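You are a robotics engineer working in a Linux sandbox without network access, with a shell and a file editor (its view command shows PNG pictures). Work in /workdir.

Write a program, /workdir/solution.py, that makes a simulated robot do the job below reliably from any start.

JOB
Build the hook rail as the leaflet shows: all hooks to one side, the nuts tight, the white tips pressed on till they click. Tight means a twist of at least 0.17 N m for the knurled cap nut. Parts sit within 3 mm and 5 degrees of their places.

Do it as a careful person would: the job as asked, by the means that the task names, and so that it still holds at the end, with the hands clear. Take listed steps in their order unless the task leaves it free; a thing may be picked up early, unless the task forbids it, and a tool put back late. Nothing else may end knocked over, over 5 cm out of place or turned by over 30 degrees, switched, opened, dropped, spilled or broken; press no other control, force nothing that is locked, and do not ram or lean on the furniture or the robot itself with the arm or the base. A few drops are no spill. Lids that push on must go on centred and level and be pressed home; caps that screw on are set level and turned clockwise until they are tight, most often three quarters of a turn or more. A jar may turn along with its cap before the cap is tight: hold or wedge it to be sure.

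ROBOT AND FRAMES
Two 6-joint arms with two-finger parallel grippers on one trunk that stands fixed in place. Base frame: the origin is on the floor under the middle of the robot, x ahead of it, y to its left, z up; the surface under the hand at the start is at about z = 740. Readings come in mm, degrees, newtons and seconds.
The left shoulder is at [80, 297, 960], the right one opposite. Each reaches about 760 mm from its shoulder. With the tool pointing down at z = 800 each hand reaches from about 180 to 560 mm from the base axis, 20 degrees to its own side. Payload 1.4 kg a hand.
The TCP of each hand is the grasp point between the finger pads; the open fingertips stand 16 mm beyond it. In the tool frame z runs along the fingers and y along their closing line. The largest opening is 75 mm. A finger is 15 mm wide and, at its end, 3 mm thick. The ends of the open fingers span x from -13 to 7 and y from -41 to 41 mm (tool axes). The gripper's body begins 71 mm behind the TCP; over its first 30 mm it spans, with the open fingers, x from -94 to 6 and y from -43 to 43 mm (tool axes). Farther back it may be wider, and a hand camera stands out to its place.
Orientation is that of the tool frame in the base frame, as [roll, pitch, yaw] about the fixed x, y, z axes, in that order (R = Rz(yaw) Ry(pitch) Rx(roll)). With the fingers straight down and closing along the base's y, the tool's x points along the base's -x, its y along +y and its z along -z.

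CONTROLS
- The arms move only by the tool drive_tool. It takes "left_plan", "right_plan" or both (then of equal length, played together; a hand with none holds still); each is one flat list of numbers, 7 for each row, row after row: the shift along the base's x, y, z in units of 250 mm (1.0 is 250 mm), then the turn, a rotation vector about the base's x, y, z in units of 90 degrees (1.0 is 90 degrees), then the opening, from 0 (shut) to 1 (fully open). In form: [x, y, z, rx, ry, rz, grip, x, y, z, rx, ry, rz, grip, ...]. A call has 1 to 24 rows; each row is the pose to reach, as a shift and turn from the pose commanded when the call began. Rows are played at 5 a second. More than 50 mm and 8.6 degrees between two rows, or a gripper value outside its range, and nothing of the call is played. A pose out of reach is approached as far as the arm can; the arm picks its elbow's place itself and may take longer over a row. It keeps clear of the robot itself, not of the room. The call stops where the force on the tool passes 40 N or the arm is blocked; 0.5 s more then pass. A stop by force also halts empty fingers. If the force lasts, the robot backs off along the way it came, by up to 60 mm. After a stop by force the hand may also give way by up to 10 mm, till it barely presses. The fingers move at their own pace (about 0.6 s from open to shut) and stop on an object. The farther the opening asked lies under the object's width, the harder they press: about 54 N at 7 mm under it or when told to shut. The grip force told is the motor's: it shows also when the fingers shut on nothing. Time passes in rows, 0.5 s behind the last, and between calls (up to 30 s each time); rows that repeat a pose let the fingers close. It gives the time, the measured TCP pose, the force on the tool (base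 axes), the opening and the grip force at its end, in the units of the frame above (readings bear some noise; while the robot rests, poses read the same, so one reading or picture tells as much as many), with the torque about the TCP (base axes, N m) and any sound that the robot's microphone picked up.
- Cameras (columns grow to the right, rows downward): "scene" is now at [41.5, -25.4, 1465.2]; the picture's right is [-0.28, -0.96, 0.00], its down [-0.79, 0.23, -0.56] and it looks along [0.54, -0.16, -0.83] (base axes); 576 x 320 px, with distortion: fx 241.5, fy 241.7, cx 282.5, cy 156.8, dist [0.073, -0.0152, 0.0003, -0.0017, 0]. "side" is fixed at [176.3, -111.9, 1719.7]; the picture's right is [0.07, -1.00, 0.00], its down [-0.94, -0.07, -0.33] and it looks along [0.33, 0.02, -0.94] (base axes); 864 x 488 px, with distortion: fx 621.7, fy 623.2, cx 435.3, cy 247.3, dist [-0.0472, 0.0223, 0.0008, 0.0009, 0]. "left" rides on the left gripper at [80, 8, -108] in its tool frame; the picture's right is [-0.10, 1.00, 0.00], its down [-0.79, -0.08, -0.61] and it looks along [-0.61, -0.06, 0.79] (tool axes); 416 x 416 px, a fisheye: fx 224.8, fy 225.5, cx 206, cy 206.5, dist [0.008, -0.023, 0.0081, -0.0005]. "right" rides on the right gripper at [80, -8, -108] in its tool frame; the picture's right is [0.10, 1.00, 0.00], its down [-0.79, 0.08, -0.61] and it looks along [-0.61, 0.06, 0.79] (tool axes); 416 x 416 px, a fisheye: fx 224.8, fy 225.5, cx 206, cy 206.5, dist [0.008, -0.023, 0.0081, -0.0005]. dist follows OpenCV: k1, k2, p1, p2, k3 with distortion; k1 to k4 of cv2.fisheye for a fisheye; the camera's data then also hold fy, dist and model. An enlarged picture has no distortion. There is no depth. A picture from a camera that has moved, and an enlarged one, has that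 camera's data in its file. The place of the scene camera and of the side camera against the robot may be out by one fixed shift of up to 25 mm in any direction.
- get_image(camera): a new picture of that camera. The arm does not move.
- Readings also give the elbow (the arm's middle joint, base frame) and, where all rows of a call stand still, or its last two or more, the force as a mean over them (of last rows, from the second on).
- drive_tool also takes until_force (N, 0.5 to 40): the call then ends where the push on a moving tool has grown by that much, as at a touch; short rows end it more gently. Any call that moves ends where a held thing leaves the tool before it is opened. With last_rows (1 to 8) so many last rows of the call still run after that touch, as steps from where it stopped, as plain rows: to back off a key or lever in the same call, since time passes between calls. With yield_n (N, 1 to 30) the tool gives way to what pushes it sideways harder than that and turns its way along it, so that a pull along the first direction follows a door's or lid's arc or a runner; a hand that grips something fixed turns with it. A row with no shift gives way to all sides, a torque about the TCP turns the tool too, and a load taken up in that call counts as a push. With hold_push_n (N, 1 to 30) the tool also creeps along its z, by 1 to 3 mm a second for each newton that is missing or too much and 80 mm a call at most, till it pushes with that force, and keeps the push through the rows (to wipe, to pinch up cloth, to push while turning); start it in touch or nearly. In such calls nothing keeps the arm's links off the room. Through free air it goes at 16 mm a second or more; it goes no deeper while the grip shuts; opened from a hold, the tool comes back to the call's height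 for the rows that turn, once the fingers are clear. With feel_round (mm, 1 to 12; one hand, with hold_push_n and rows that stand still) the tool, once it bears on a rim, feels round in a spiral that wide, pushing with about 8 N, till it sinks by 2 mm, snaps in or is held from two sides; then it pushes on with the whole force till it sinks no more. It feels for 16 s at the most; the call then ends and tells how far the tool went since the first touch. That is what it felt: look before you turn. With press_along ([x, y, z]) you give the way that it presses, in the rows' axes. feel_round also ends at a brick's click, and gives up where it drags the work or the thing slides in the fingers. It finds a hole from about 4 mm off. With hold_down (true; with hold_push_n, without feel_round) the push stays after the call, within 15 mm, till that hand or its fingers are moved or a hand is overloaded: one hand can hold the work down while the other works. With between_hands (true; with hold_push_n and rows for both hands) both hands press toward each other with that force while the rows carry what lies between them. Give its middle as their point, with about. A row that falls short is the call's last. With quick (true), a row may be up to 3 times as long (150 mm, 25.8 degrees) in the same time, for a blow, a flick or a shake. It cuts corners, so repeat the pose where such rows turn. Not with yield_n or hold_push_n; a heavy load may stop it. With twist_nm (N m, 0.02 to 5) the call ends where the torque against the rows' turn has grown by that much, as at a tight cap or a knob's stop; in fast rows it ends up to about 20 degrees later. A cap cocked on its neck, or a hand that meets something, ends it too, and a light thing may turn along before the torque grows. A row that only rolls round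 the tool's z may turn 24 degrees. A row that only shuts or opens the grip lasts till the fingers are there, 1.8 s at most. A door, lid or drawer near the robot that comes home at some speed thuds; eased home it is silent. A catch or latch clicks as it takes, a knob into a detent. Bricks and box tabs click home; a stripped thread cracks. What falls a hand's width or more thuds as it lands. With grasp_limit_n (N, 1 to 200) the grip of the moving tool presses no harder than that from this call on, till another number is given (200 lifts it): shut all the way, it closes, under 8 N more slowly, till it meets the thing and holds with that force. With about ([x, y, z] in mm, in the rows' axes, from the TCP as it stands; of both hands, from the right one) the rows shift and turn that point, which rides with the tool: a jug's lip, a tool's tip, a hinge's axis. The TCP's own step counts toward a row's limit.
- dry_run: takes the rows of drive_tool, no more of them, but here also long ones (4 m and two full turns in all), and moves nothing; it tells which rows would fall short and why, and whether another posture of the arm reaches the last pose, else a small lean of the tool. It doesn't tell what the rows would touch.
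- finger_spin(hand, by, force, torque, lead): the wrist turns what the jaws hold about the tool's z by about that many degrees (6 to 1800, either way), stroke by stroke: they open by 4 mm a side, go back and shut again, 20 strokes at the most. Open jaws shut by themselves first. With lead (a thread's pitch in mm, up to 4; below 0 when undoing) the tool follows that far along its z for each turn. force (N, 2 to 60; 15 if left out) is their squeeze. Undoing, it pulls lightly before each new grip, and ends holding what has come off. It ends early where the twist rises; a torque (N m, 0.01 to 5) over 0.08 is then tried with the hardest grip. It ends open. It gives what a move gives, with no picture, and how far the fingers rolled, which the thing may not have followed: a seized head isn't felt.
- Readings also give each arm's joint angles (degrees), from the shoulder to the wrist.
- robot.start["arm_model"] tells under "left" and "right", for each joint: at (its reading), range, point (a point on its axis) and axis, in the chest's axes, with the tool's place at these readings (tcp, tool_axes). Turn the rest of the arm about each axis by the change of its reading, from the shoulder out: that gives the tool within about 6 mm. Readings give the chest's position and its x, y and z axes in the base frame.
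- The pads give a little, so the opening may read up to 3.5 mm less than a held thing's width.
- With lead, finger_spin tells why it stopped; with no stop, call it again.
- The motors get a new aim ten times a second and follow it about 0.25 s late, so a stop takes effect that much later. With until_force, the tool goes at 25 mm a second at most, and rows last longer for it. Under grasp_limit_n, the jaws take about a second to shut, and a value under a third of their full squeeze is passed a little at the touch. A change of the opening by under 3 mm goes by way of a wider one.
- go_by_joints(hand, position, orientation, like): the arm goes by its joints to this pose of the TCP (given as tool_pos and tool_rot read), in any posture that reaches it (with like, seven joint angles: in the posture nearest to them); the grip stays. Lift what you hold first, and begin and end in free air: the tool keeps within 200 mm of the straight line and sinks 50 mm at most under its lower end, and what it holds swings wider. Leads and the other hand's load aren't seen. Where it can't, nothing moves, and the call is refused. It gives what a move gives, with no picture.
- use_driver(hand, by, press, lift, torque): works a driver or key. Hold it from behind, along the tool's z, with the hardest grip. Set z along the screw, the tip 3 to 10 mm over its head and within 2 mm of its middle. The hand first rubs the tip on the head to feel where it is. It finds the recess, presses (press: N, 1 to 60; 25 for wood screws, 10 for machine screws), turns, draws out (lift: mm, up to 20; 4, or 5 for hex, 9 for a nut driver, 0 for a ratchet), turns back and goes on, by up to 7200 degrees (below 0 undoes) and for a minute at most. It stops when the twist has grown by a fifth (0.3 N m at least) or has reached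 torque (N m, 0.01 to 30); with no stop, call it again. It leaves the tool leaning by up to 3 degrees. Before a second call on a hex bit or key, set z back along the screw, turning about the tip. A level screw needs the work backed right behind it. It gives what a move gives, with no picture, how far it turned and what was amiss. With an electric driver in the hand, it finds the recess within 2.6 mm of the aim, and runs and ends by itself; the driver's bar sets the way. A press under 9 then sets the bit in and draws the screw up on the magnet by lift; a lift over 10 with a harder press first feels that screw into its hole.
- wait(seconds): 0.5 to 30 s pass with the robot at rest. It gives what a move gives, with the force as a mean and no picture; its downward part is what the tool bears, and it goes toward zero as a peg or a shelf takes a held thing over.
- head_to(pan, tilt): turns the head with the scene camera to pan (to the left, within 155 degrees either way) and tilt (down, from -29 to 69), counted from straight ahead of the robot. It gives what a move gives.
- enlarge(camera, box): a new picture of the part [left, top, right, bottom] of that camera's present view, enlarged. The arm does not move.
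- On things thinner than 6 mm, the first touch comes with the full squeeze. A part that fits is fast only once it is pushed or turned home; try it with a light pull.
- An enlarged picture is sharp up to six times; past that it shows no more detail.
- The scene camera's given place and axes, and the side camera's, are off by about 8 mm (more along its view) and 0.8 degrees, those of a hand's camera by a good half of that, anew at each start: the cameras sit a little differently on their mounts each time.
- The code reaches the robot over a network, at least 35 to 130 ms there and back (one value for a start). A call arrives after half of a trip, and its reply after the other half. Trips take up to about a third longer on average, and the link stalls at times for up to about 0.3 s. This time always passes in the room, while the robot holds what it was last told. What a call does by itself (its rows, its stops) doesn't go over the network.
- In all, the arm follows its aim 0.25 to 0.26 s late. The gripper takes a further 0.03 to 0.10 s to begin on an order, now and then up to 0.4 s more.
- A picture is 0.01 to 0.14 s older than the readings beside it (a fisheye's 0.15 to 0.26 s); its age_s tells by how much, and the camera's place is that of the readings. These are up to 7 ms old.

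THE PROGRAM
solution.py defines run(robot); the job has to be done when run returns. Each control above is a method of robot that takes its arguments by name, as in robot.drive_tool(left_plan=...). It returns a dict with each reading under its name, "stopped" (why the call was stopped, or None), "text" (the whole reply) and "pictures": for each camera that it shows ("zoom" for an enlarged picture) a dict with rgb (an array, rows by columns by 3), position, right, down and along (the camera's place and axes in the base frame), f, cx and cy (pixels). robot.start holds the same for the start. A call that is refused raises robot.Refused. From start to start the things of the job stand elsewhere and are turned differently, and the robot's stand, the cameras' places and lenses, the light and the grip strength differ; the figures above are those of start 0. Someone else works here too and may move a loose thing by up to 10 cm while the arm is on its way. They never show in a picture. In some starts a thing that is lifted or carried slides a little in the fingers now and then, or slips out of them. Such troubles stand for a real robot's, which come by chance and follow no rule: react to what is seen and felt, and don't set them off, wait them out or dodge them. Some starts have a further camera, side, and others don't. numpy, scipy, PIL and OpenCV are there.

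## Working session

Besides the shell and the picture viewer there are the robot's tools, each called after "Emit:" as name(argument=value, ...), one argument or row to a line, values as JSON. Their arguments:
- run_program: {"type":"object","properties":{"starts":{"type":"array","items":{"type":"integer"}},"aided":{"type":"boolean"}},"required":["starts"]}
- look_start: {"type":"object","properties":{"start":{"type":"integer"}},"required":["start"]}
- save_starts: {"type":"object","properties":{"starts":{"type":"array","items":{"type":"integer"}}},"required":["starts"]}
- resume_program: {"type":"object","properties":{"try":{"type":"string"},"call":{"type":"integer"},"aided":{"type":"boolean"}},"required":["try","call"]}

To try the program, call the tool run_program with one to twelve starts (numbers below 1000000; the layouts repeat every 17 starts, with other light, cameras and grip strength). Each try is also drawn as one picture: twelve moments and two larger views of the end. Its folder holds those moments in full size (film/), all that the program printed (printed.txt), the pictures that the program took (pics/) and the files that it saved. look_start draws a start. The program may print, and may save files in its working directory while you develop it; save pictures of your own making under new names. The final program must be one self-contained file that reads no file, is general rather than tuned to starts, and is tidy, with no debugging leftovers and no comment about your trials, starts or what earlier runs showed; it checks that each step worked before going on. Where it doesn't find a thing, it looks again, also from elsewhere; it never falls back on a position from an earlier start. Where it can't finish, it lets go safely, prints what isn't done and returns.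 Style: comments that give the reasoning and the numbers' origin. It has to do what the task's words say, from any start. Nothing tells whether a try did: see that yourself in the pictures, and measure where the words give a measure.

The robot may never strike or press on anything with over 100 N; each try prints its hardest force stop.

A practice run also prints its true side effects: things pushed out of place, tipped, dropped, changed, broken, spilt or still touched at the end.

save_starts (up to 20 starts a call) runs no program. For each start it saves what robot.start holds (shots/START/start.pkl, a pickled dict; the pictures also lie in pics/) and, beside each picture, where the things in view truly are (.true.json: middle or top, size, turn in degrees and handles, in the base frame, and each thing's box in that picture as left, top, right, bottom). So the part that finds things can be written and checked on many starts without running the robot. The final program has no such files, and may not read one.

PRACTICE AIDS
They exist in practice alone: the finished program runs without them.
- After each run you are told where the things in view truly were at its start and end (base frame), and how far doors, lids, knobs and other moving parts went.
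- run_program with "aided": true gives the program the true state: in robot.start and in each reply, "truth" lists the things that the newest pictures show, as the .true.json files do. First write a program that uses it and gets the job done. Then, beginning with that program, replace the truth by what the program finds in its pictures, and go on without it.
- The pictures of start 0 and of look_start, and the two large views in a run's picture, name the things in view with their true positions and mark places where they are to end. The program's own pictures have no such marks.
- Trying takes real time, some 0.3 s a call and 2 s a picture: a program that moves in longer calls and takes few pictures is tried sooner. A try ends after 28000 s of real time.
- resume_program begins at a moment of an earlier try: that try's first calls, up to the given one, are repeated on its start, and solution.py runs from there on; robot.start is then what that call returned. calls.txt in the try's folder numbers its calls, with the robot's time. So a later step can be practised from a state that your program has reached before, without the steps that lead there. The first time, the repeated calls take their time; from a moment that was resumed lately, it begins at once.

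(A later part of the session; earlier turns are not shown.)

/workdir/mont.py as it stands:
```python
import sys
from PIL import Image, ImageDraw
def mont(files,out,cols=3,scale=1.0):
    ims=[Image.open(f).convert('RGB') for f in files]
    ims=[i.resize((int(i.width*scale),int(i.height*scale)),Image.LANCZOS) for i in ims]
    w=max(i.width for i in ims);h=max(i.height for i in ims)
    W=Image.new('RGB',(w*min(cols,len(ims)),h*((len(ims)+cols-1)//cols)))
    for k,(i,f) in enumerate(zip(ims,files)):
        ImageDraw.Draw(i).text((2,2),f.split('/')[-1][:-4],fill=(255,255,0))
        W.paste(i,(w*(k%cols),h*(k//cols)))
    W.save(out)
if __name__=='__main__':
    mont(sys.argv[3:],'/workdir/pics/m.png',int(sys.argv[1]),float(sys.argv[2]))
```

Emit:
run_program(
  starts=[1,0,3,10],
  aided=true,
)

```text
start 1: the program crashed; ended at 5 s after 11 calls; force stops 0; side effects: none; picture: runs/004_start1/film.png
truly, at the start (base frame, mm): wall plate middle [407.0, -201.0, 768.0], turned -89.0 degrees; face bar middle [483.0, -127.0, 757.0], turned -89.0 degrees; rail spacer middle [433.0, 20.0, 748.0], turned -17.0 degrees; rail hook middle [242.0, -442.0, 760.0], turned 63.0 degrees; rail spacer middle [548.0, -53.0, 748.0], turned -172.0 degrees; rail hook middle [492.0, -555.0, 760.0], turned -179.0 degrees; rail spacer middle [303.0, 52.0, 748.0], turned -90.0 degrees; rail hook middle [408.0, -443.0, 760.0], turned 168.0 degrees; rail spacer middle [470.0, 80.0, 748.0], turned 111.0 degrees; rail hook middle [239.0, -350.0, 760.0], turned -34.0 degrees; knurled cap nut middle [241.0, -71.0, 751.0], turned 38.0 degrees; hook tip middle [295.0, -113.0, 748.0], turned -74.0 degrees; knurled cap nut middle [600.0, 71.0, 751.0], turned -148.0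 degrees; hook tip middle [190.0, -32.0, 748.0], turned -166.0 degrees; knurled cap nut middle [380.0, 220.0, 751.0], turned 11.0 degrees; hook tip middle [221.0, -525.0, 748.0], turned -110.0 degrees
truly, at the end (base frame, mm): wall plate middle [407.0, -201.0, 768.0], turned -89.0 degrees; face bar middle [483.0, -127.0, 757.0], turned -89.0 degrees; rail spacer middle [433.0, 20.0, 748.0], turned -17.0 degrees; rail hook middle [242.0, -442.0, 760.0], turned 63.0 degrees; rail spacer middle [548.0, -53.0, 748.0], turned -172.0 degrees; rail hook middle [492.0, -555.0, 760.0], turned -179.0 degrees; rail spacer middle [303.0, 52.0, 748.0], turned -90.0 degrees; rail hook middle [408.0, -443.0, 760.0], turned 168.0 degrees; rail spacer middle [470.0, 80.0, 748.0], turned 111.0 degrees; rail hook middle [239.0, -350.0, 760.0], turned -34.0 degrees; knurled cap nut middle [241.0, -71.0, 751.0], turned 38.0 degrees; hook tip middle [295.0, -113.0, 748.0], turned -74.0 degrees; knurled cap nut middle [600.0, 71.0, 751.0], turned -148.0 degrees; hook tip middle [190.0, -32.0, 748.0], turned -166.0 degrees; knurled cap nut middle [380.0, 220.0, 751.0], turned 11.0 degrees; hook tip middle [221.0, -525.0, 748.0], turned -110.0 degrees
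['wall plate', 'face bar', 'rail spacer', 'rail hook', 'rail spacer', 'rail hook', 'rail spacer', 'rail hook', 'rail spacer', 'rail hook', 'knurled cap nut', 'hook tip', 'knurled cap nut', 'hook tip', 'knurled cap nut', 'hook tip']
['wall plate', 'face bar', 'rail spacer', 'rail hook', 'rail spacer', 'rail hook', 'rail spacer', 'rail hook', 'rail spacer', 'rail hook', 'knurled cap nut', 'hook tip', 'knurled cap nut', 'hook tip', 'knurled cap nut', 'hook tip']
['wall plate', 'face bar', 'rail spacer', 'rail hook', 'rail spacer', 'rail hook', 'rail spacer', 'rail hook', 'rail spacer', 'rail hook', 'knurled cap nut', 'hook tip', 'knurled cap nut', 'hook tip', 'knurled cap nut', 'hook tip']
['wall plate', 'face bar', 'rail spacer', 'rail hook', 'rail spacer', 'rail hook', 'rail spacer', 'rail hook', 'rail spacer', 'rail hook', 'knurled cap nut', 'hook tip', 'knurled cap nut', 'hook tip', 'knurled cap nut', 'hook tip']
Traceback (most recent call last):
  File "solution.py", line 52, in run
    zoom_at(robot,'side',side,[370,-420,1100],600)
    ~~~~~~~^^^^^^^^^^^^^^^^^^^^^^^^^^^^^^^^^^^^^^^
  File "solution.py", line 38, in zoom_at
    return robot.enlarge(camera=name,box=[int(u-w/2),int(v-h/2),int(u+w/2),int(v+h/2)])
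           ~~~~~~~~~~~~~^^^^^^^^^^^^^^^^^^^^^^^^^^^^^^^^^^^^^^^^^^^^^^^^^^^^^^^^^^^^^^^
Refused: -123 is not a number from 0 to 488

start 0: the program ran to its end; ended at 65 s after 67 calls; force stops 0; side effects: none; picture: runs/004_start0/film.png
truly, at the start (base frame, mm): wall plate middle [487.0, -138.0, 768.0], turned -90.0 degrees; face bar middle [575.0, -70.0, 757.0], turned -81.0 degrees; rail spacer middle [523.0, 303.0, 748.0], turned -119.0 degrees; rail hook middle [403.0, -452.0, 760.0], turned -122.0 degrees; rail spacer middle [493.0, 129.0, 748.0], turned 161.0 degrees; rail hook middle [586.0, -410.0, 760.0], turned -82.0 degrees; rail spacer middle [556.0, 154.0, 748.0], turned 39.0 degrees; rail hook middle [341.0, -45.0, 760.0], turned -179.0 degrees; rail spacer middle [620.0, 281.0, 748.0], turned 179.0 degrees; rail hook middle [467.0, -377.0, 760.0], turned 100.0 degrees; knurled cap nut middle [711.0, 160.0, 751.0], turned 44.0 degrees; hook tip middle [293.0, -337.0, 748.0], turned 42.0 degrees; knurled cap nut middle [448.0, 168.0, 751.0], turned 7.0 degrees; hook tip middle [377.0, -276.0, 748.0], turned -166.0 degrees; knurled cap nut middle [443.0, 219.0, 751.0], turned 146.0 degrees; hook tip middle [276.0, 68.0, 748.0], turned -169.0 degrees
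truly, at the end (base frame, mm): wall plate middle [487.0, -138.0, 768.0], turned -90.0 degrees; face bar middle [575.0, -70.0, 757.0], turned -81.0 degrees; rail spacer middle [523.0, 303.0, 748.0], turned -119.0 degrees; rail hook middle [403.0, -452.0, 760.0], turned -122.0 degrees; rail spacer middle [493.0, 129.0, 748.0], turned 161.0 degrees; rail hook middle [586.0, -410.0, 760.0], turned -82.0 degrees; rail spacer middle [556.0, 154.0, 748.0], turned 39.0 degrees; rail hook middle [341.0, -45.0, 760.0], turned -179.0 degrees; rail spacer middle [620.0, 281.0, 748.0], turned 179.0 degrees; rail hook middle [467.0, -377.0, 760.0], turned 100.0 degrees; knurled cap nut middle [711.0, 160.0, 751.0], turned 44.0 degrees; hook tip middle [293.0, -337.0, 748.0], turned 42.0 degrees; knurled cap nut middle [448.0, 168.0, 751.0], turned 7.0 degrees; hook tip middle [377.0, -276.0, 748.0], turned -166.0 degrees; knurled cap nut middle [443.0, 219.0, 751.0], turned 146.0 degrees; hook tip middle [276.0, 68.0, 748.0], turned -169.0 degrees
 [-0.1  0.  -0.3] F [-2.0, 0.0, 0.0] [0.03, -0.02, -0.01] None t 7.2
go [ 464.6  -175.24  870.72] err [ 0.8  -1.16 -0.32] [-0.1  0.1  0.2] F [4.0, 1.3, 0.3] [0.0, -0.02, 0.03] None t 9.1
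go [360.58 -71.95 869.98] err [ 0.52  0.35 -1.58] [-0.1  0.3  0.2] F [3.1, 1.9, -0.7] [0.01, 0.02, 0.07] None t 11.7
go [399.87 -61.47 854.71] err [ 0.53  1.47 -0.61] [ 0.2 -0.1 -0.3] F [-3.4, -1.3, 0.2] [-0.01, -0.03, 0.01] None t 13.9
go [ 415.95 -257.79  861.2 ] err [-2.95 -0.11 -0.8 ] [-0.2  0.4 -0.3] F [2.9, 1.0, -0.2] [-0.01, 0.02, -0.04] None t 16.6
go [ 383.45 -219.31  883.77] err [-0.75  0.91 -0.37] [0.12 0.29 0.46] F [3.5, 0.3, -0.2] [0.02, 0.04, 0.03] None t 19.1
go [377.88  -7.02 868.54] err [ 0.12 -2.08 -0.64] [0.26 0.02 0.36] F [1.9, 2.4, -1.1] [-0.02, -0.03, 0.03] None t 22.2
go [ 457.97 -114.1   894.62] err [ 0.93 -0.3   2.88] [-0.06 -0.6  -0.29] F [-3.5, -2.4, -1.5] [-0.05, -0.03, -0.05] None t 24.7
go [ 416.71 -279.3   876.69] err [-0.81  0.3  -0.49] [-0.07  0.28 -0.54] F [2.2, 0.4, -0.5] [-0.02, 0.02, 0.0] None t 28.7
go [390.81 -46.04 868.12] err [-1.21  2.54 -2.72] [ 0.29 -0.04 -0.  ] F [-2.2, -2.3, 0.7] [0.04, 0.02, 0.04] None t 31.6
go [376.23 -52.11 879.41] err [ 0.37  0.91 -0.41] [-0.   -0.2  -0.41] F [-3.5, -1.9, -0.9] [-0.03, 0.0, -0.01] None t 34.5
go [ 461.31 -240.6   840.3 ] err [-2.41 -0.8  -1.1 ] [-0.32  0.29 -0.16] F [3.0, 1.4, -1.4] [-0.03, 0.02, -0.04] None t 37.5
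go [ 470.95 -156.43  852.81] err [0.15 0.63 0.19] [ 0.15 -0.    0.41] F [-3.4, -0.7, -0.1] [0.06, 0.02, 0.02] None t 41.5
go [450.59 -47.33 853.32] err [ 0.71  2.93 -0.32] [ 0.24 -0.36 -0.33] F [-3.2, -1.7, 0.1] [0.0, -0.01, -0.01] None t 44.1
go [461.66  -8.9  844.78] err [-0.06  0.7   1.42] [ 0.1   0.22 -0.28] F [-3.0, -3.4, 0.3] [0.07, 0.01, -0.02] None t 46.6
go [ 411.95 -121.15  836.59] err [ 0.85 -2.95 -1.59] [-0.36  0.55 -0.32] F [1.7, 1.5, 0.0] [-0.06, -0.01, 0.0] None t 49.2
go [464.49 -32.34 877.92] err [ 0.01 -0.16  0.58] [ 0.28 -0.07  0.23] F [-5.0, -3.1, -1.0] [0.05, -0.05, 0.0] None t 52.3
go [384.52 -48.62 839.08] err [-0.32 -1.28 -0.58] [-0.21 -0.22 -0.24] F [3.4, 2.3, -0.1] [-0.06, 0.04, -0.02] None t 55.6
go [ 405.77 -202.98  879.94] err [-0.37  0.68 -0.44] [0.01 0.2  0.13] F [2.8, 0.6, 0.2] [0.03, 0.03, -0.01] None t 59.2
go [ 357.76 -219.25  862.38] err [-0.66  0.75 -0.08] [0.09 0.57 0.14] F [2.7, -0.5, 0.1] [0.03, 0.05, 0.05] None t 61.4
go [406.46 -80.41 877.5 ] err [-0.76  0.31  1.1 ] [ 0.4   0.17 -0.08] F [-1.0, -1.2, 0.0] [0.04, 0.01, -0.04] None t 64.2

start 3: the program ran to its end; ended at 65 s after 67 calls; force stops 0; side effects: none; picture: runs/004_start3/film.png
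truly, at the start (base frame, mm): wall plate middle [430.0, -150.0, 768.0], turned -90.0 degrees; face bar middle [521.0, -100.0, 757.0], turned -89.0 degrees; rail spacer middle [334.0, -41.0, 748.0], turned -64.0 degrees; rail hook middle [279.0, -348.0, 760.0], turned 92.0 degrees; rail spacer middle [376.0, 167.0, 748.0], turned -37.0 degrees; rail hook middle [594.0, -368.0, 760.0], turned 31.0 degrees; rail spacer middle [339.0, 122.0, 748.0], turned 76.0 degrees; rail hook middle [374.0, -564.0, 760.0], turned 117.0 degrees; rail spacer middle [589.0, 28.0, 748.0], turned 107.0 degrees; rail hook middle [557.0, -483.0, 760.0], turned -108.0 degrees; knurled cap nut middle [301.0, 61.0, 751.0], turned -91.0 degrees; hook tip middle [298.0, 118.0, 748.0], turned -134.0 degrees; knurled cap nut middle [548.0, 133.0, 751.0], turned 55.0 degrees; hook tip middle [230.0, -2.0, 748.0], turned 136.0 degrees; knurled cap nut middle [653.0, 90.0, 751.0], turned -38.0 degrees; hook tip middle [331.0, -103.0, 748.0], turned 135.0 degrees
truly, at the end (base frame, mm): wall plate middle [430.0, -150.0, 768.0], turned -90.0 degrees; face bar middle [521.0, -100.0, 757.0], turned -89.0 degrees; rail spacer middle [334.0, -41.0, 748.0], turned -64.0 degrees; rail hook middle [279.0, -348.0, 760.0], turned 92.0 degrees; rail spacer middle [376.0, 167.0, 748.0], turned -37.0 degrees; rail hook middle [594.0, -368.0, 760.0], turned 31.0 degrees; rail spacer middle [339.0, 122.0, 748.0], turned 76.0 degrees; rail hook middle [374.0, -564.0, 760.0], turned 117.0 degrees; rail spacer middle [589.0, 28.0, 748.0], turned 107.0 degrees; rail hook middle [557.0, -483.0, 760.0], turned -108.0 degrees; knurled cap nut middle [301.0, 61.0, 751.0], turned -91.0 degrees; hook tip middle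 [298.0, 118.0, 748.0], turned -134.0 degrees; knurled cap nut middle [548.0, 133.0, 751.0], turned 55.0 degrees; hook tip middle [230.0, -2.0, 748.0], turned 136.0 degrees; knurled cap nut middle [653.0, 90.0, 751.0], turned -38.0 degrees; hook tip middle [331.0, -103.0, 748.0], turned 135.0 degrees
-0.1  0.2 -0.3] F [0.7, 0.0, -1.1] [0.01, -0.02, -0.06] None t 7.7
go [ 407.6  -187.24  870.72] err [ 1.5  -1.06 -2.62] [-0.   0.1  0.1] F [2.9, 0.4, 0.4] [0.0, -0.04, 0.03] None t 9.6
go [303.58 -83.95 869.98] err [-1.88  0.25  0.52] [0.2 0.5 0.1] F [1.6, 2.0, -1.1] [0.01, 0.03, 0.0] None t 12.2
go [342.87 -73.47 854.71] err [-0.67  0.07  1.39] [ 0.5  0.1 -0.3] F [-2.9, -1.4, -0.4] [0.04, 0.01, 0.01] None t 14.3
go [ 358.95 -269.79  861.2 ] err [ 1.35  1.59 -0.5 ] [-0.2  0.3 -0.3] F [1.9, 0.7, -0.4] [-0.01, 0.03, -0.04] None t 17.0
go [ 326.45 -231.31  883.77] err [ 0.25  1.31 -0.77] [0.08 0.2  0.26] F [2.7, -0.1, -0.1] [-0.02, -0.02, 0.04] None t 19.3
go [427.5  -21.5  882.11] err [ 1.4   1.2  -2.11] [-0.09 -0.17 -0.22] F [2.4, 1.8, 0.3] [-0.03, 0.02, -0.02] None t 22.5
go [320.88 -19.02 868.54] err [-0.28  1.32 -1.14] [-0.03  0.75  0.21] F [2.3, 0.9, 0.8] [0.04, 0.06, 0.01] None t 25.4
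go [ 400.97 -126.1   894.62] err [ 1.53  2.1  -0.02] [ 0.02 -0.39 -0.11] F [-2.1, -0.8, -0.5] [-0.03, -0.02, -0.05] None t 27.9
go [ 359.71 -291.3   876.69] err [ 0.19  1.   -0.89] [-0.29  0.24 -0.38] F [-1.3, 0.3, -0.5] [-0.01, -0.06, -0.05] None t 31.8
go [333.81 -58.04 868.12] err [-0.91  0.34  0.48] [0.38 0.26 0.13] F [-1.6, -1.7, -0.4] [0.01, 0.02, 0.03] None t 34.8
go [319.23 -64.11 879.41] err [ 0.57 -0.39  0.69] [ 0.18 -0.33 -0.21] F [-1.8, -1.9, 0.0] [0.05, -0.02, -0.04] None t 37.5
go [ 404.31 -252.6   840.3 ] err [-2.71 -1.4   0.5 ] [-0.23  0.48 -0.39] F [1.3, -0.5, -0.4] [-0.01, 0.01, -0.04] None t 40.4
go [ 413.95 -168.43  852.81] err [-0.85  0.73  0.39] [ 0.27 -0.15  0.26] F [-2.9, -1.8, -0.1] [0.01, 0.02, 0.0] None t 44.4
go [393.59 -59.33 853.32] err [ 0.11  0.03 -0.92] [ 0.21 -0.23 -0.45] F [-1.5, -2.0, -0.7] [0.05, 0.0, -0.02] None t 46.8
go [404.66 -20.9  844.78] err [-1.26 -0.6   0.02] [ 0.2   0.32 -0.25] F [2.4, 2.0, -0.7] [-0.03, -0.02, -0.01] None t 49.4
go [ 354.95 -133.15  836.59] err [-2.45 -0.15 -0.59] [-0.1   0.   -0.28] F [1.8, 1.5, -0.6] [-0.04, 0.02, -0.01] None t 51.9
go [407.49 -44.34 877.92] err [-1.29  0.34  0.18] [0.33 0.02 0.33] F [-3.1, -1.8, -0.2] [0.07, -0.02, 0.04] None t 54.9
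go [327.52 -60.62 839.08] err [ 0.68 -0.38  0.42] [ 0.11 -0.37 -0.44] F [1.3, 0.8, 0.8] [-0.02, -0.05, -0.02] None t 58.5
go [ 348.77 -214.98  879.94] err [-0.57  0.68 -0.44] [0.06 0.29 0.33] F [2.7, 0.7, -0.6] [0.0, -0.03, 0.05] None t 62.0
go [ 300.76 -231.25  862.38] err [-1.16  0.05 -0.58] [0.48 0.12 0.37] F [2.6, 1.3, -0.4] [0.01, 0.06, 0.0] None t 64.1

start 10: the program ran to its end; ended at 67 s after 67 calls; force stops 0; side effects: none; picture: runs/004_start10/film.png
truly, at the start (base frame, mm): wall plate middle [387.0, -180.0, 768.0], turned -92.0 degrees; face bar middle [475.0, -157.0, 757.0], turned -92.0 degrees; rail spacer middle [299.0, -156.0, 748.0], turned -25.0 degrees; rail hook middle [305.0, -296.0, 760.0], turned 18.0 degrees; rail spacer middle [451.0, 57.0, 748.0], turned 91.0 degrees; rail hook middle [400.0, -445.0, 760.0], turned -155.0 degrees; rail spacer middle [261.0, -77.0, 748.0], turned -14.0 degrees; rail hook middle [474.0, -405.0, 760.0], turned 30.0 degrees; rail spacer middle [361.0, 175.0, 748.0], turned -159.0 degrees; rail hook middle [289.0, -514.0, 760.0], turned -7.0 degrees; knurled cap nut middle [520.0, 220.0, 751.0], turned 173.0 degrees; hook tip middle [175.0, -245.0, 748.0], turned 93.0 degrees; knurled cap nut middle [258.0, 46.0, 751.0], turned 4.0 degrees; hook tip middle [314.0, -104.0, 748.0], turned 53.0 degrees; knurled cap nut middle [256.0, -3.0, 751.0], turned 135.0 degrees; hook tip middle [330.0, 121.0, 748.0], turned -171.0 degrees
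truly, at the end (base frame, mm): wall plate middle [387.0, -180.0, 768.0], turned -92.0 degrees; face bar middle [475.0, -157.0, 757.0], turned -92.0 degrees; rail spacer middle [299.0, -156.0, 748.0], turned -25.0 degrees; rail hook middle [305.0, -296.0, 760.0], turned 18.0 degrees; rail spacer middle [451.0, 57.0, 748.0], turned 91.0 degrees; rail hook middle [400.0, -445.0, 760.0], turned -155.0 degrees; rail spacer middle [261.0, -77.0, 748.0], turned -14.0 degrees; rail hook middle [474.0, -405.0, 760.0], turned 30.0 degrees; rail spacer middle [361.0, 175.0, 748.0], turned -159.0 degrees; rail hook middle [289.0, -514.0, 760.0], turned -7.0 degrees; knurled cap nut middle [520.0, 220.0, 751.0], turned 173.0 degrees; hook tip middle [175.0, -245.0, 748.0], turned 93.0 degrees; knurled cap nut middle [258.0, 46.0, 751.0], turned 4.0 degrees; hook tip middle [314.0, -104.0, 748.0], turned 53.0 degrees; knurled cap nut middle [256.0, -3.0, 751.0], turned 135.0 degrees; hook tip middle [330.0, 121.0, 748.0], turned -171.0 degrees
1.02] [-0.3 -0.4 -0.4] F [-1.1, 0.3, -1.4] [-0.01, 0.01, 0.0] None t 6.2
go [ 364.6  -217.24  870.72] err [ 1.1  -0.46 -0.82] [-0.1 -0.2  0.3] F [2.2, -0.1, -0.6] [-0.01, -0.04, 0.02] None t 8.3
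go [ 260.58 -113.95  869.98] err [-0.58 -0.75 -0.68] [-0.   0.3  0.4] F [0.4, 1.1, -0.4] [0.02, 0.04, 0.03] None t 11.0
go [ 299.87 -103.47  854.71] err [-1.97 -0.23  0.29] [ 0.   0.3 -0.2] F [-2.2, -1.8, -0.3] [-0.01, 0.01, -0.02] None t 13.3
go [ 315.95 -299.79  861.2 ] err [-0.45  0.59 -1.3 ] [-0.3  0.2 -0.2] F [0.0, 0.1, -1.1] [0.0, -0.02, -0.02] None t 16.2
go [ 283.45 -261.31  883.77] err [ 1.85  0.01 -0.47] [ 0.06 -0.12  0.27] F [0.6, -0.9, 0.8] [0.05, -0.01, -0.01] None t 18.7
go [384.5  -51.5  882.11] err [-0.8  -0.7   0.49] [-0.08 -0.27 -0.32] F [-3.4, -2.6, -0.7] [0.04, 0.0, -0.06] None t 21.8
go [277.88 -49.02 868.54] err [ 0.52  0.12 -0.44] [-0.11  0.18  0.27] F [-1.0, -1.3, -0.1] [0.03, -0.01, 0.03] None t 24.9
go [ 357.97 -156.1   894.62] err [ 0.53  0.8  -0.02] [-0.12 -0.39 -0.13] F [-2.7, -1.3, -0.1] [0.0, -0.03, -0.04] None t 27.6
go [ 316.71 -321.3   876.69] err [ 1.19  0.8  -0.19] [-0.03 -0.3  -0.3 ] F [2.2, -0.5, -0.1] [0.03, -0.01, 0.0] None t 31.7
go [290.81 -88.04 868.12] err [ 0.89  0.94 -0.82] [ 0.19 -0.05  0.47] F [0.1, 0.7, -0.6] [0.0, -0.01, 0.03] None t 34.9
go [276.23 -94.11 879.41] err [0.97 0.01 0.09] [ 0.05 -0.51 -0.2 ] F [-0.1, 0.2, 0.6] [0.0, 0.0, -0.01] None t 37.8
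go [ 361.31 -282.6   840.3 ] err [-0.71 -0.4   0.1 ] [-0.34  0.15 -0.19] F [-1.3, 0.8, 1.2] [0.04, 0.07, -0.02] None t 40.9
go [ 370.95 -198.43  852.81] err [0.45 0.23 0.49] [ 0.06 -0.21  0.34] F [0.0, -0.7, 0.4] [0.04, 0.01, 0.04] None t 45.0
go [350.59 -89.33 853.32] err [ 0.51  0.73 -0.22] [ 0.08 -0.05 -0.2 ] F [-2.6, -2.1, -0.3] [0.0, -0.05, 0.0] None t 47.5
go [361.66 -50.9  844.78] err [-0.66  0.2  -0.18] [ 0.01  0.33 -0.32] F [0.1, 0.1, 0.5] [0.0, 0.01, -0.01] None t 50.3
go [ 311.95 -163.15  836.59] err [-0.65  0.15 -0.29] [-0.3   0.36 -0.22] F [1.8, 1.9, 0.4] [-0.01, 0.02, -0.01] None t 53.0
go [364.49 -74.34 877.92] err [-0.29  0.24  0.58] [ 0.11 -0.21  0.2 ] F [-2.6, -1.8, -0.5] [0.05, 0.02, 0.02] None t 56.1
go [284.52 -90.62 839.08] err [2.08 0.82 0.32] [ 0.28 -0.62 -0.24] F [1.0, 0.3, 1.0] [-0.04, -0.02, 0.02] None t 59.7
go [ 305.77 -244.98  879.94] err [1.03 0.58 0.06] [ 0.13 -0.35  0.17] F [2.1, -0.4, 0.3] [0.03, 0.01, 0.01] None t 63.4
go [ 257.76 -261.25  862.38] err [0.54 0.05 0.32] [0.24 0.44 0.19] F [1.1, 0.1, -0.5] [0.0, 0.03, 0.02] None t 65.7
```

```bash
cd /workdir; ls -la --time-style=full-iso runs/*/cal.pkl; ls runs/*start1/pics | grep zoom.png
```

```text
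-rw-r--r-- 1 agent agent 11525440 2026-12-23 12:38:36.019887120 +0000 runs/004_start0/cal.pkl
-rw-r--r-- 1 agent agent 11525456 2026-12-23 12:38:34.443887045 +0000 runs/004_start10/cal.pkl
-rw-r--r-- 1 agent agent 11525445 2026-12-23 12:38:37.003887167 +0000 runs/004_start3/cal.pkl
002_zoom.png
003_zoom.png
004_zoom.png
005_zoom.png
006_zoom.png
007_zoom.png
009_zoom.png
010_zoom.png
```

```bash
cd /workdir/runs/004_start1/pics; python3 /workdir/mont.py 2 1 002_zoom.png 004_zoom.png 005_zoom.png 006_zoom.png; cp /workdir/pics/m.png /workdir/pics/m1.png;  python3 /workdir/mont.py 2 1 003_zoom.png 007_zoom.png 009_zoom.png 010_zoom.png; cat 010_zoom.json
```

```text
{"position": [224.9, -1015.3, 1067.3], "right": [0.9729, -0.2311, 0.0], "down": [-0.0632, -0.2662, -0.9618], "along": [0.2223, 0.9358, -0.2737], "f": 3523.2, "cx": 470.1, "cy": 667.1, "age_s": 0.049}
```

View /workdir/pics/m1.png

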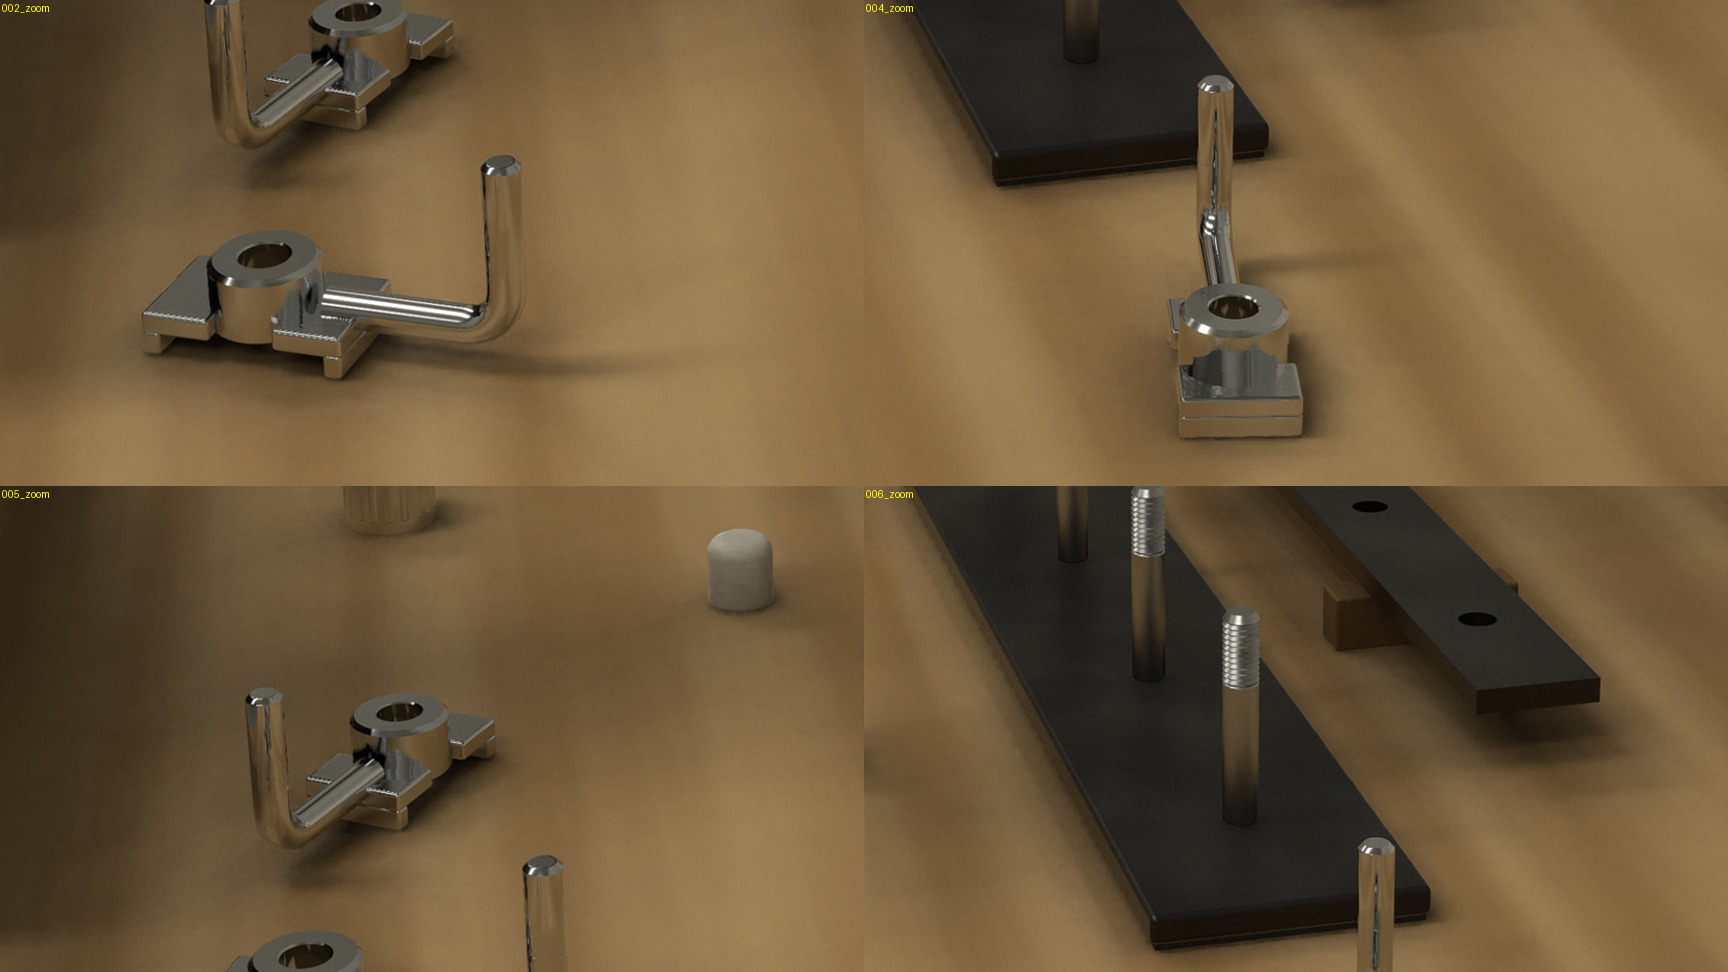

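View /workdir/pics/m.png

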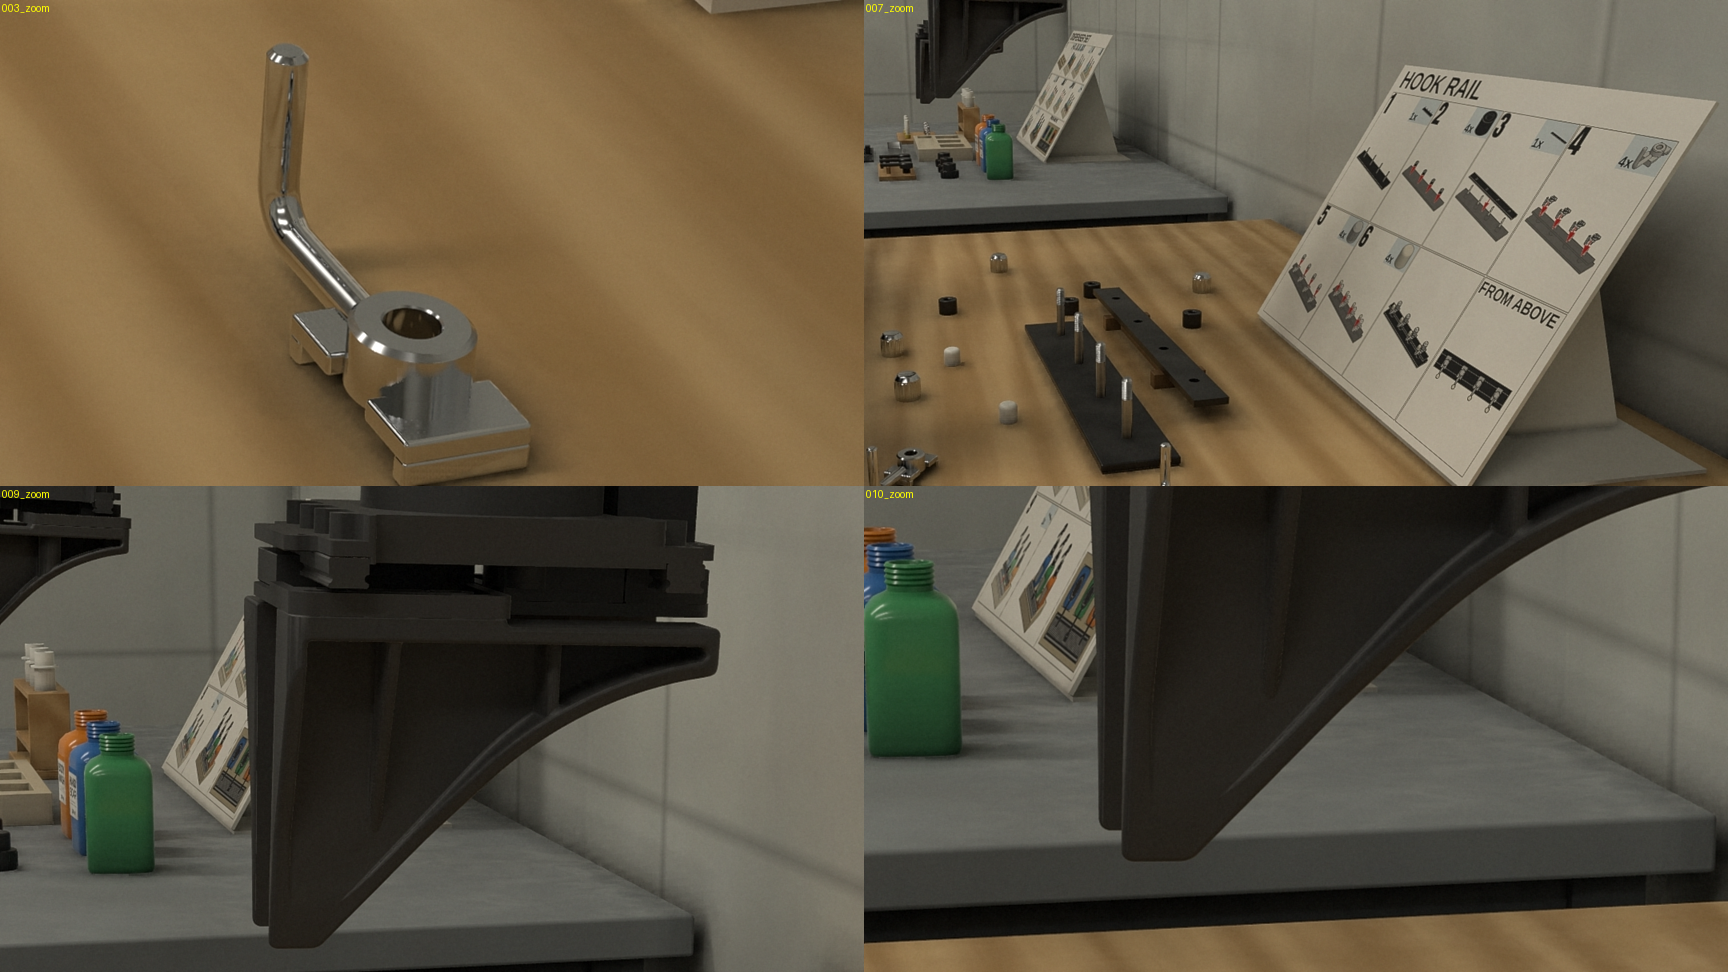

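```bash
cd /workdir
cat > vis0.py <<'EOF'
import numpy as np, cv2
from scipy.spatial.transform import Rotation as Rot
from scipy.ndimage import map_coordinates
np.set_printoptions(precision=2,suppress=True,linewidth=170)
def unit(v): return v/np.linalg.norm(v,axis=-1,keepdims=True)
class View:
    def __init__(s,pic):
        s.pic=pic; s.rgb=pic['rgb']
        U,_,Vt=np.linalg.svd(np.array([pic['right'],pic['down'],pic['along']]).T)
        s.R=U@Vt; s.t=np.array(pic['position'],float)
        s.f=np.array([pic['f'],pic.get('fy',pic['f'])]);s.c=np.array([pic['cx'],pic['cy']])
        s.k=pic.get('dist');s.fish=pic.get('model')=='fisheye'
        im=cv2.GaussianBlur(s.rgb.astype(np.float32),(0,0),0.7)
        s.L=im.mean(2)
    def px(s,X):
        if s.fish:
            r=np.hypot(X[...,0],X[...,1]);th=np.arctan2(r,X[...,2]);k=s.k
            x=X[...,:2]*(th*(1+k[0]*th**2+k[1]*th**4+k[2]*th**6+k[3]*th**8)/np.maximum(r,1e-9))[...,None]
        else:
            x=X[...,:2]/X[...,2:]
        return x*s.f+s.c
def seg(a,b,n):
    a,b=np.array(a,float),np.array(b,float);u=(np.arange(n)+.5)/n
    return a+u[:,None]*(b-a),np.tile(unit(b-a),(n,1))
def plate_outline(c):
    """c: camera position in plate frame (x along). returns P,T ; dark on the left of T seen from above"""
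    out=[]
    for a,b,n in (((-168,-30),(168,-30),60),((170,-28),(170,28),14),((168,30),(-168,30),60),((-170,28),(-170,-28),14)):
        a,b=np.array(a,float),np.array(b,float);t=unit(b-a);nrm=np.array([t[1],-t[0]])
        facing=(c[:2]-a)@nrm>0
        z=1.3 if facing else 5.6
        a=a-nrm*.3;b=b-nrm*.3
        out.append(seg([*a,z],[*b,z],n))
    return np.vstack([o[0] for o in out]),np.vstack([o[1] for o in out])
def stud_outline(c):
    P=[];T=[]
    for x in (-127.5,-42.5,42.5,127.5):
        d=unit(c[:2]-[x,0]);n=np.array([-d[1],d[0]])
        for sg in (-1,1):
            p=np.array([x,0])+sg*4*n
            a,t=seg([*p,42],[*p,54],4);P.append(a);T.append(t)
        an=np.arctan2(d[1],d[0])+np.radians(np.linspace(120,240,5))
        P.append(np.c_[x+3.6*np.cos(an),3.6*np.sin(an),np.full(5,55.3)]);T.append(np.c_[-np.sin(an),np.cos(an),0*an])
    return np.vstack(P),np.vstack(T)
def fit_plate(v,R,t,draw=False):
    # R,t: camera in plate frame
    def cam(x): return R@Rot.from_rotvec(x[:3]).as_matrix(),t+x[3:]
    def proj(x,P):
        Rc,tc=cam(x);return v.px((P-tc)@Rc)
    x=np.zeros(6)
    gx=cv2.Sobel(v.L,cv2.CV_32F,1,0)/8;gy=cv2.Sobel(v.L,cv2.CV_32F,0,1)/8
    P,T=plate_outline(t)
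    gxb=cv2.GaussianBlur(gx,(0,0),1.5);gyb=cv2.GaussianBlur(gy,(0,0),1.5)
    best=(-1e9,)
    for rz in np.radians(np.arange(-6,7,1.5)):
      for a in np.radians(np.arange(-8,8.1,.7)):
        X=np.array([[a,b,rz,0,0,0] for b in np.radians(np.arange(-8,8.1,.7))])
        Rs=R@Rot.from_rotvec(X[:,:3]).as_matrix()
        u=v.px((P-t)@Rs);tt=unit(v.px((P+T-t)@Rs)-u);n=np.stack([-tt[...,1],tt[...,0]],-1)
        ui=np.clip(np.round(u).astype(int),0,415)
        g=gxb[ui[...,1],ui[...,0]]*n[...,0]+gyb[ui[...,1],ui[...,0]]*n[...,1]
        w=np.r_[np.ones(60),3*np.ones(14),np.ones(60),3*np.ones(14)]
        sc=(np.clip(g,-8,8)*w).sum(1);i=sc.argmax()
        if sc[i]>best[0]: best=(sc[i],X[i])
    x=best[1].copy()
    for reach in (8,6,4,3,2,2,1.5,1.5):
        P,T=plate_outline(cam(x)[1]);npl=len(P)
        if reach<=2:
            P2,T2=stud_outline(cam(x)[1]);P=np.vstack([P,P2]);T=np.vstack([T,T2])
        u=proj(x,P);tt=unit(proj(x,P+T)-u);n=np.c_[-tt[:,1],tt[:,0]]
        s=np.arange(-reach,reach+.01,.25);Q=u[:,None]+s[None,:,None]*n[:,None]
        g=map_coordinates(gx,[Q[...,1],Q[...,0]],order=3)*n[:,:1]+map_coordinates(gy,[Q[...,1],Q[...,0]],order=3)*n[:,1:]
        g[npl:]=abs(g[npl:])
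        i=g.argmax(1);ok=(g.max(1)>7)&(i>0)&(i<len(s)-1)&(np.linalg.norm(u-v.c,axis=1)<235)&(u>3).all(1)&(u<412).all(1)
        tgt=u+s[i][:,None]*n
        for it in range(4):
            f=lambda x:((proj(x,P)-tgt)*n).sum(1)[ok]
            r=f(x);h=np.array([1e-4]*3+[.02]*3);J=np.array([(f(x+np.eye(6)[k]*h[k])-r)/h[k] for k in range(6)]).T
            w=1/(1+(r/(reach/6))**2)/.3**2;pr=np.diag(1/np.array([.1]*3+[15]*3)**2)
            H=J.T@(J*w[:,None])+pr;x=x-np.linalg.solve(H,J.T@(w*r)+pr@x)
    img=None
    if draw:
        img=cv2.resize(v.rgb,None,fx=2,fy=2,interpolation=cv2.INTER_CUBIC)
        for p,o in zip(proj(x,P),ok): cv2.circle(img,tuple(int(k) for k in (p*2+.5).round()),1,(0,255,0) if o else (255,0,0),-1)
    return cam(x),np.sqrt(np.diag(np.linalg.inv(H))),np.median(abs(r)),ok.mean(),img,(P[ok],tgt[ok],n[ok])
if __name__=='__main__':
    import pickle,sys
    from PIL import Image
    for run in sys.argv[1:]:
        T,out=pickle.load(open(run+'/cal.pkl','rb'))
        pl=[t for t in T if t['name']=='wall plate'][0];Rp=Rot.from_euler('z',pl['yaw'],degrees=True).as_matrix();tp=np.array([*pl['centre'][:2],740])
        ims=[];res=[]
        for rd,pic in out:
            v=View(pic);(Rc,tc),sd,med,frac,img,obs=fit_plate(v,Rp.T@v.R,Rp.T@(v.t-tp),True);ims.append(img)
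            Rw,tw=Rp@Rc,Rp@tc+tp;dR=Rw@v.R.T
            tcp=np.array(rd['right_tool_pos']);tcpw=tw+dR@(tcp-v.t)
            print(tcp,'drot',Rot.from_matrix(dR).as_rotvec(degrees=True),'dtcp',tcpw-tcp,'sd',np.degrees(sd[:3]),round(med,2),round(frac,2))
            res.append((rd,pic,Rw,tw,obs,med,frac))
        pickle.dump((Rp,tp,res),open(run+'/cal2.pkl','wb'))
        Image.fromarray(np.hstack([ims[0],ims[9]])).save('pics/m.png')
EOF
python3 vis0.py runs/004_start0
```

```text
[424.4 -11.1 844.8] drot [-0.85 -0.86  2.71] dtcp [-1.75  3.74 -6.25] sd [0.18 0.14 0.02] 0.01 0.72
[ 481.3 -204.4  861.9] drot [-1.4  -0.84  2.34] dtcp [-2.22  2.51 -7.14] sd [0.14 0.05 0.02] 0.01 0.87
[ 465.4 -176.4  870.4] drot [-1.38 -0.87  2.56] dtcp [-2.52  3.76 -7.22] sd [0.16 0.06 0.03] 0.01 0.82
[361.1 -71.6 868.4] drot [-0.93 -0.63  2.78] dtcp [ 0.1   2.08 -5.48] sd [0.15 0.15 0.03] 0.01 0.7
[400.4 -60.  854.1] drot [-0.9  -0.92  2.68] dtcp [-1.28  3.62 -6.  ] sd [0.12 0.1  0.02] 0.02 0.78
[ 413.  -257.9  860.4] drot [-1.99  0.49  1.96] dtcp [-2.16  4.19 -1.99] sd [0.2  0.1  0.02] 0.03 0.76
[ 382.7 -218.4  883.4] drot [-1.72 -0.26  2.17] dtcp [ 0.23  5.16 -4.55] sd [0.12 0.13 0.04] 0.01 0.87
[378.   -9.1 867.9] drot [-0.57 -0.13  3.29] dtcp [ 0.53  3.45 -1.23] sd [0.24 0.12 0.09] 0.02 0.62
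[ 458.9 -114.4  897.5] drot [-1.65 -1.04  2.3 ] dtcp [ 1.43  4.21 -7.15] sd [0.17 0.08 0.09] 0.0 0.82
[ 415.9 -279.   876.2] drot [-2.47  0.76  1.82] dtcp [-1.05  1.67 -1.47] sd [0.43 0.1  0.17] 0.01 0.61
[389.6 -43.5 865.4] drot [-1.17 -0.56  2.52] dtcp [ 0.4   2.45 -3.6 ] sd [0.12 0.09 0.03] 0.02 0.86
[376.6 -51.2 879. ] drot [-0.72 -0.7   2.84] dtcp [-1.    1.18 -3.95] sd [0.13 0.11 0.05] 0.01 0.8
[ 458.9 -241.4  839.2] drot [-1.75 -1.25  1.93] dtcp [-1.28 -0.09 -8.37] sd [0.31 0.07 0.13] 0.01 0.64
[ 471.1 -155.8  853. ] drot [-1.66 -1.33  2.32] dtcp [ 0.49  3.34 -7.14] sd [0.24 0.06 0.11] 0.0 0.66
[451.3 -44.4 853. ] drot [-1.27 -0.83  2.57] dtcp [-0.17  4.67 -6.05] sd [0.12 0.06 0.04] 0.01 0.84
[461.6  -8.2 846.2] drot [-1.77 -0.33  1.89] dtcp [ 1.13  3.68 -6.37] sd [0.11 0.12 0.05] 0.02 0.7
[ 412.8 -124.1  835. ] drot [-2.1  -0.12  1.58] dtcp [ 1.35  2.96 -4.48] sd [0.1  0.09 0.04] 0.01 0.74
[464.5 -32.5 878.5] drot [-1.37 -0.79  2.26] dtcp [ 1.3   3.04 -5.97] sd [0.16 0.06 0.04] 0.01 0.8
[384.2 -49.9 838.5] drot [-1.4  -0.93  2.2 ] dtcp [ 0.53  2.69 -7.95] sd [0.19 0.11 0.08] 0.0 0.7
[ 405.4 -202.3  879.5] drot [-1.79 -0.62  2.16] dtcp [-0.06  5.29 -5.78] sd [0.12 0.09 0.05] 0.0 0.8
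[ 357.1 -218.5  862.3] drot [-1.39 -0.58  2.46] dtcp [ 3.74  0.25 -7.33] sd [0.16 0.14 0.07] 0.01 0.68
[405.7 -80.1 878.6] drot [-1.38 -0.62  2.27] dtcp [ 1.42  2.77 -3.95] sd [0.12 0.09 0.03] 0.01 0.84
```

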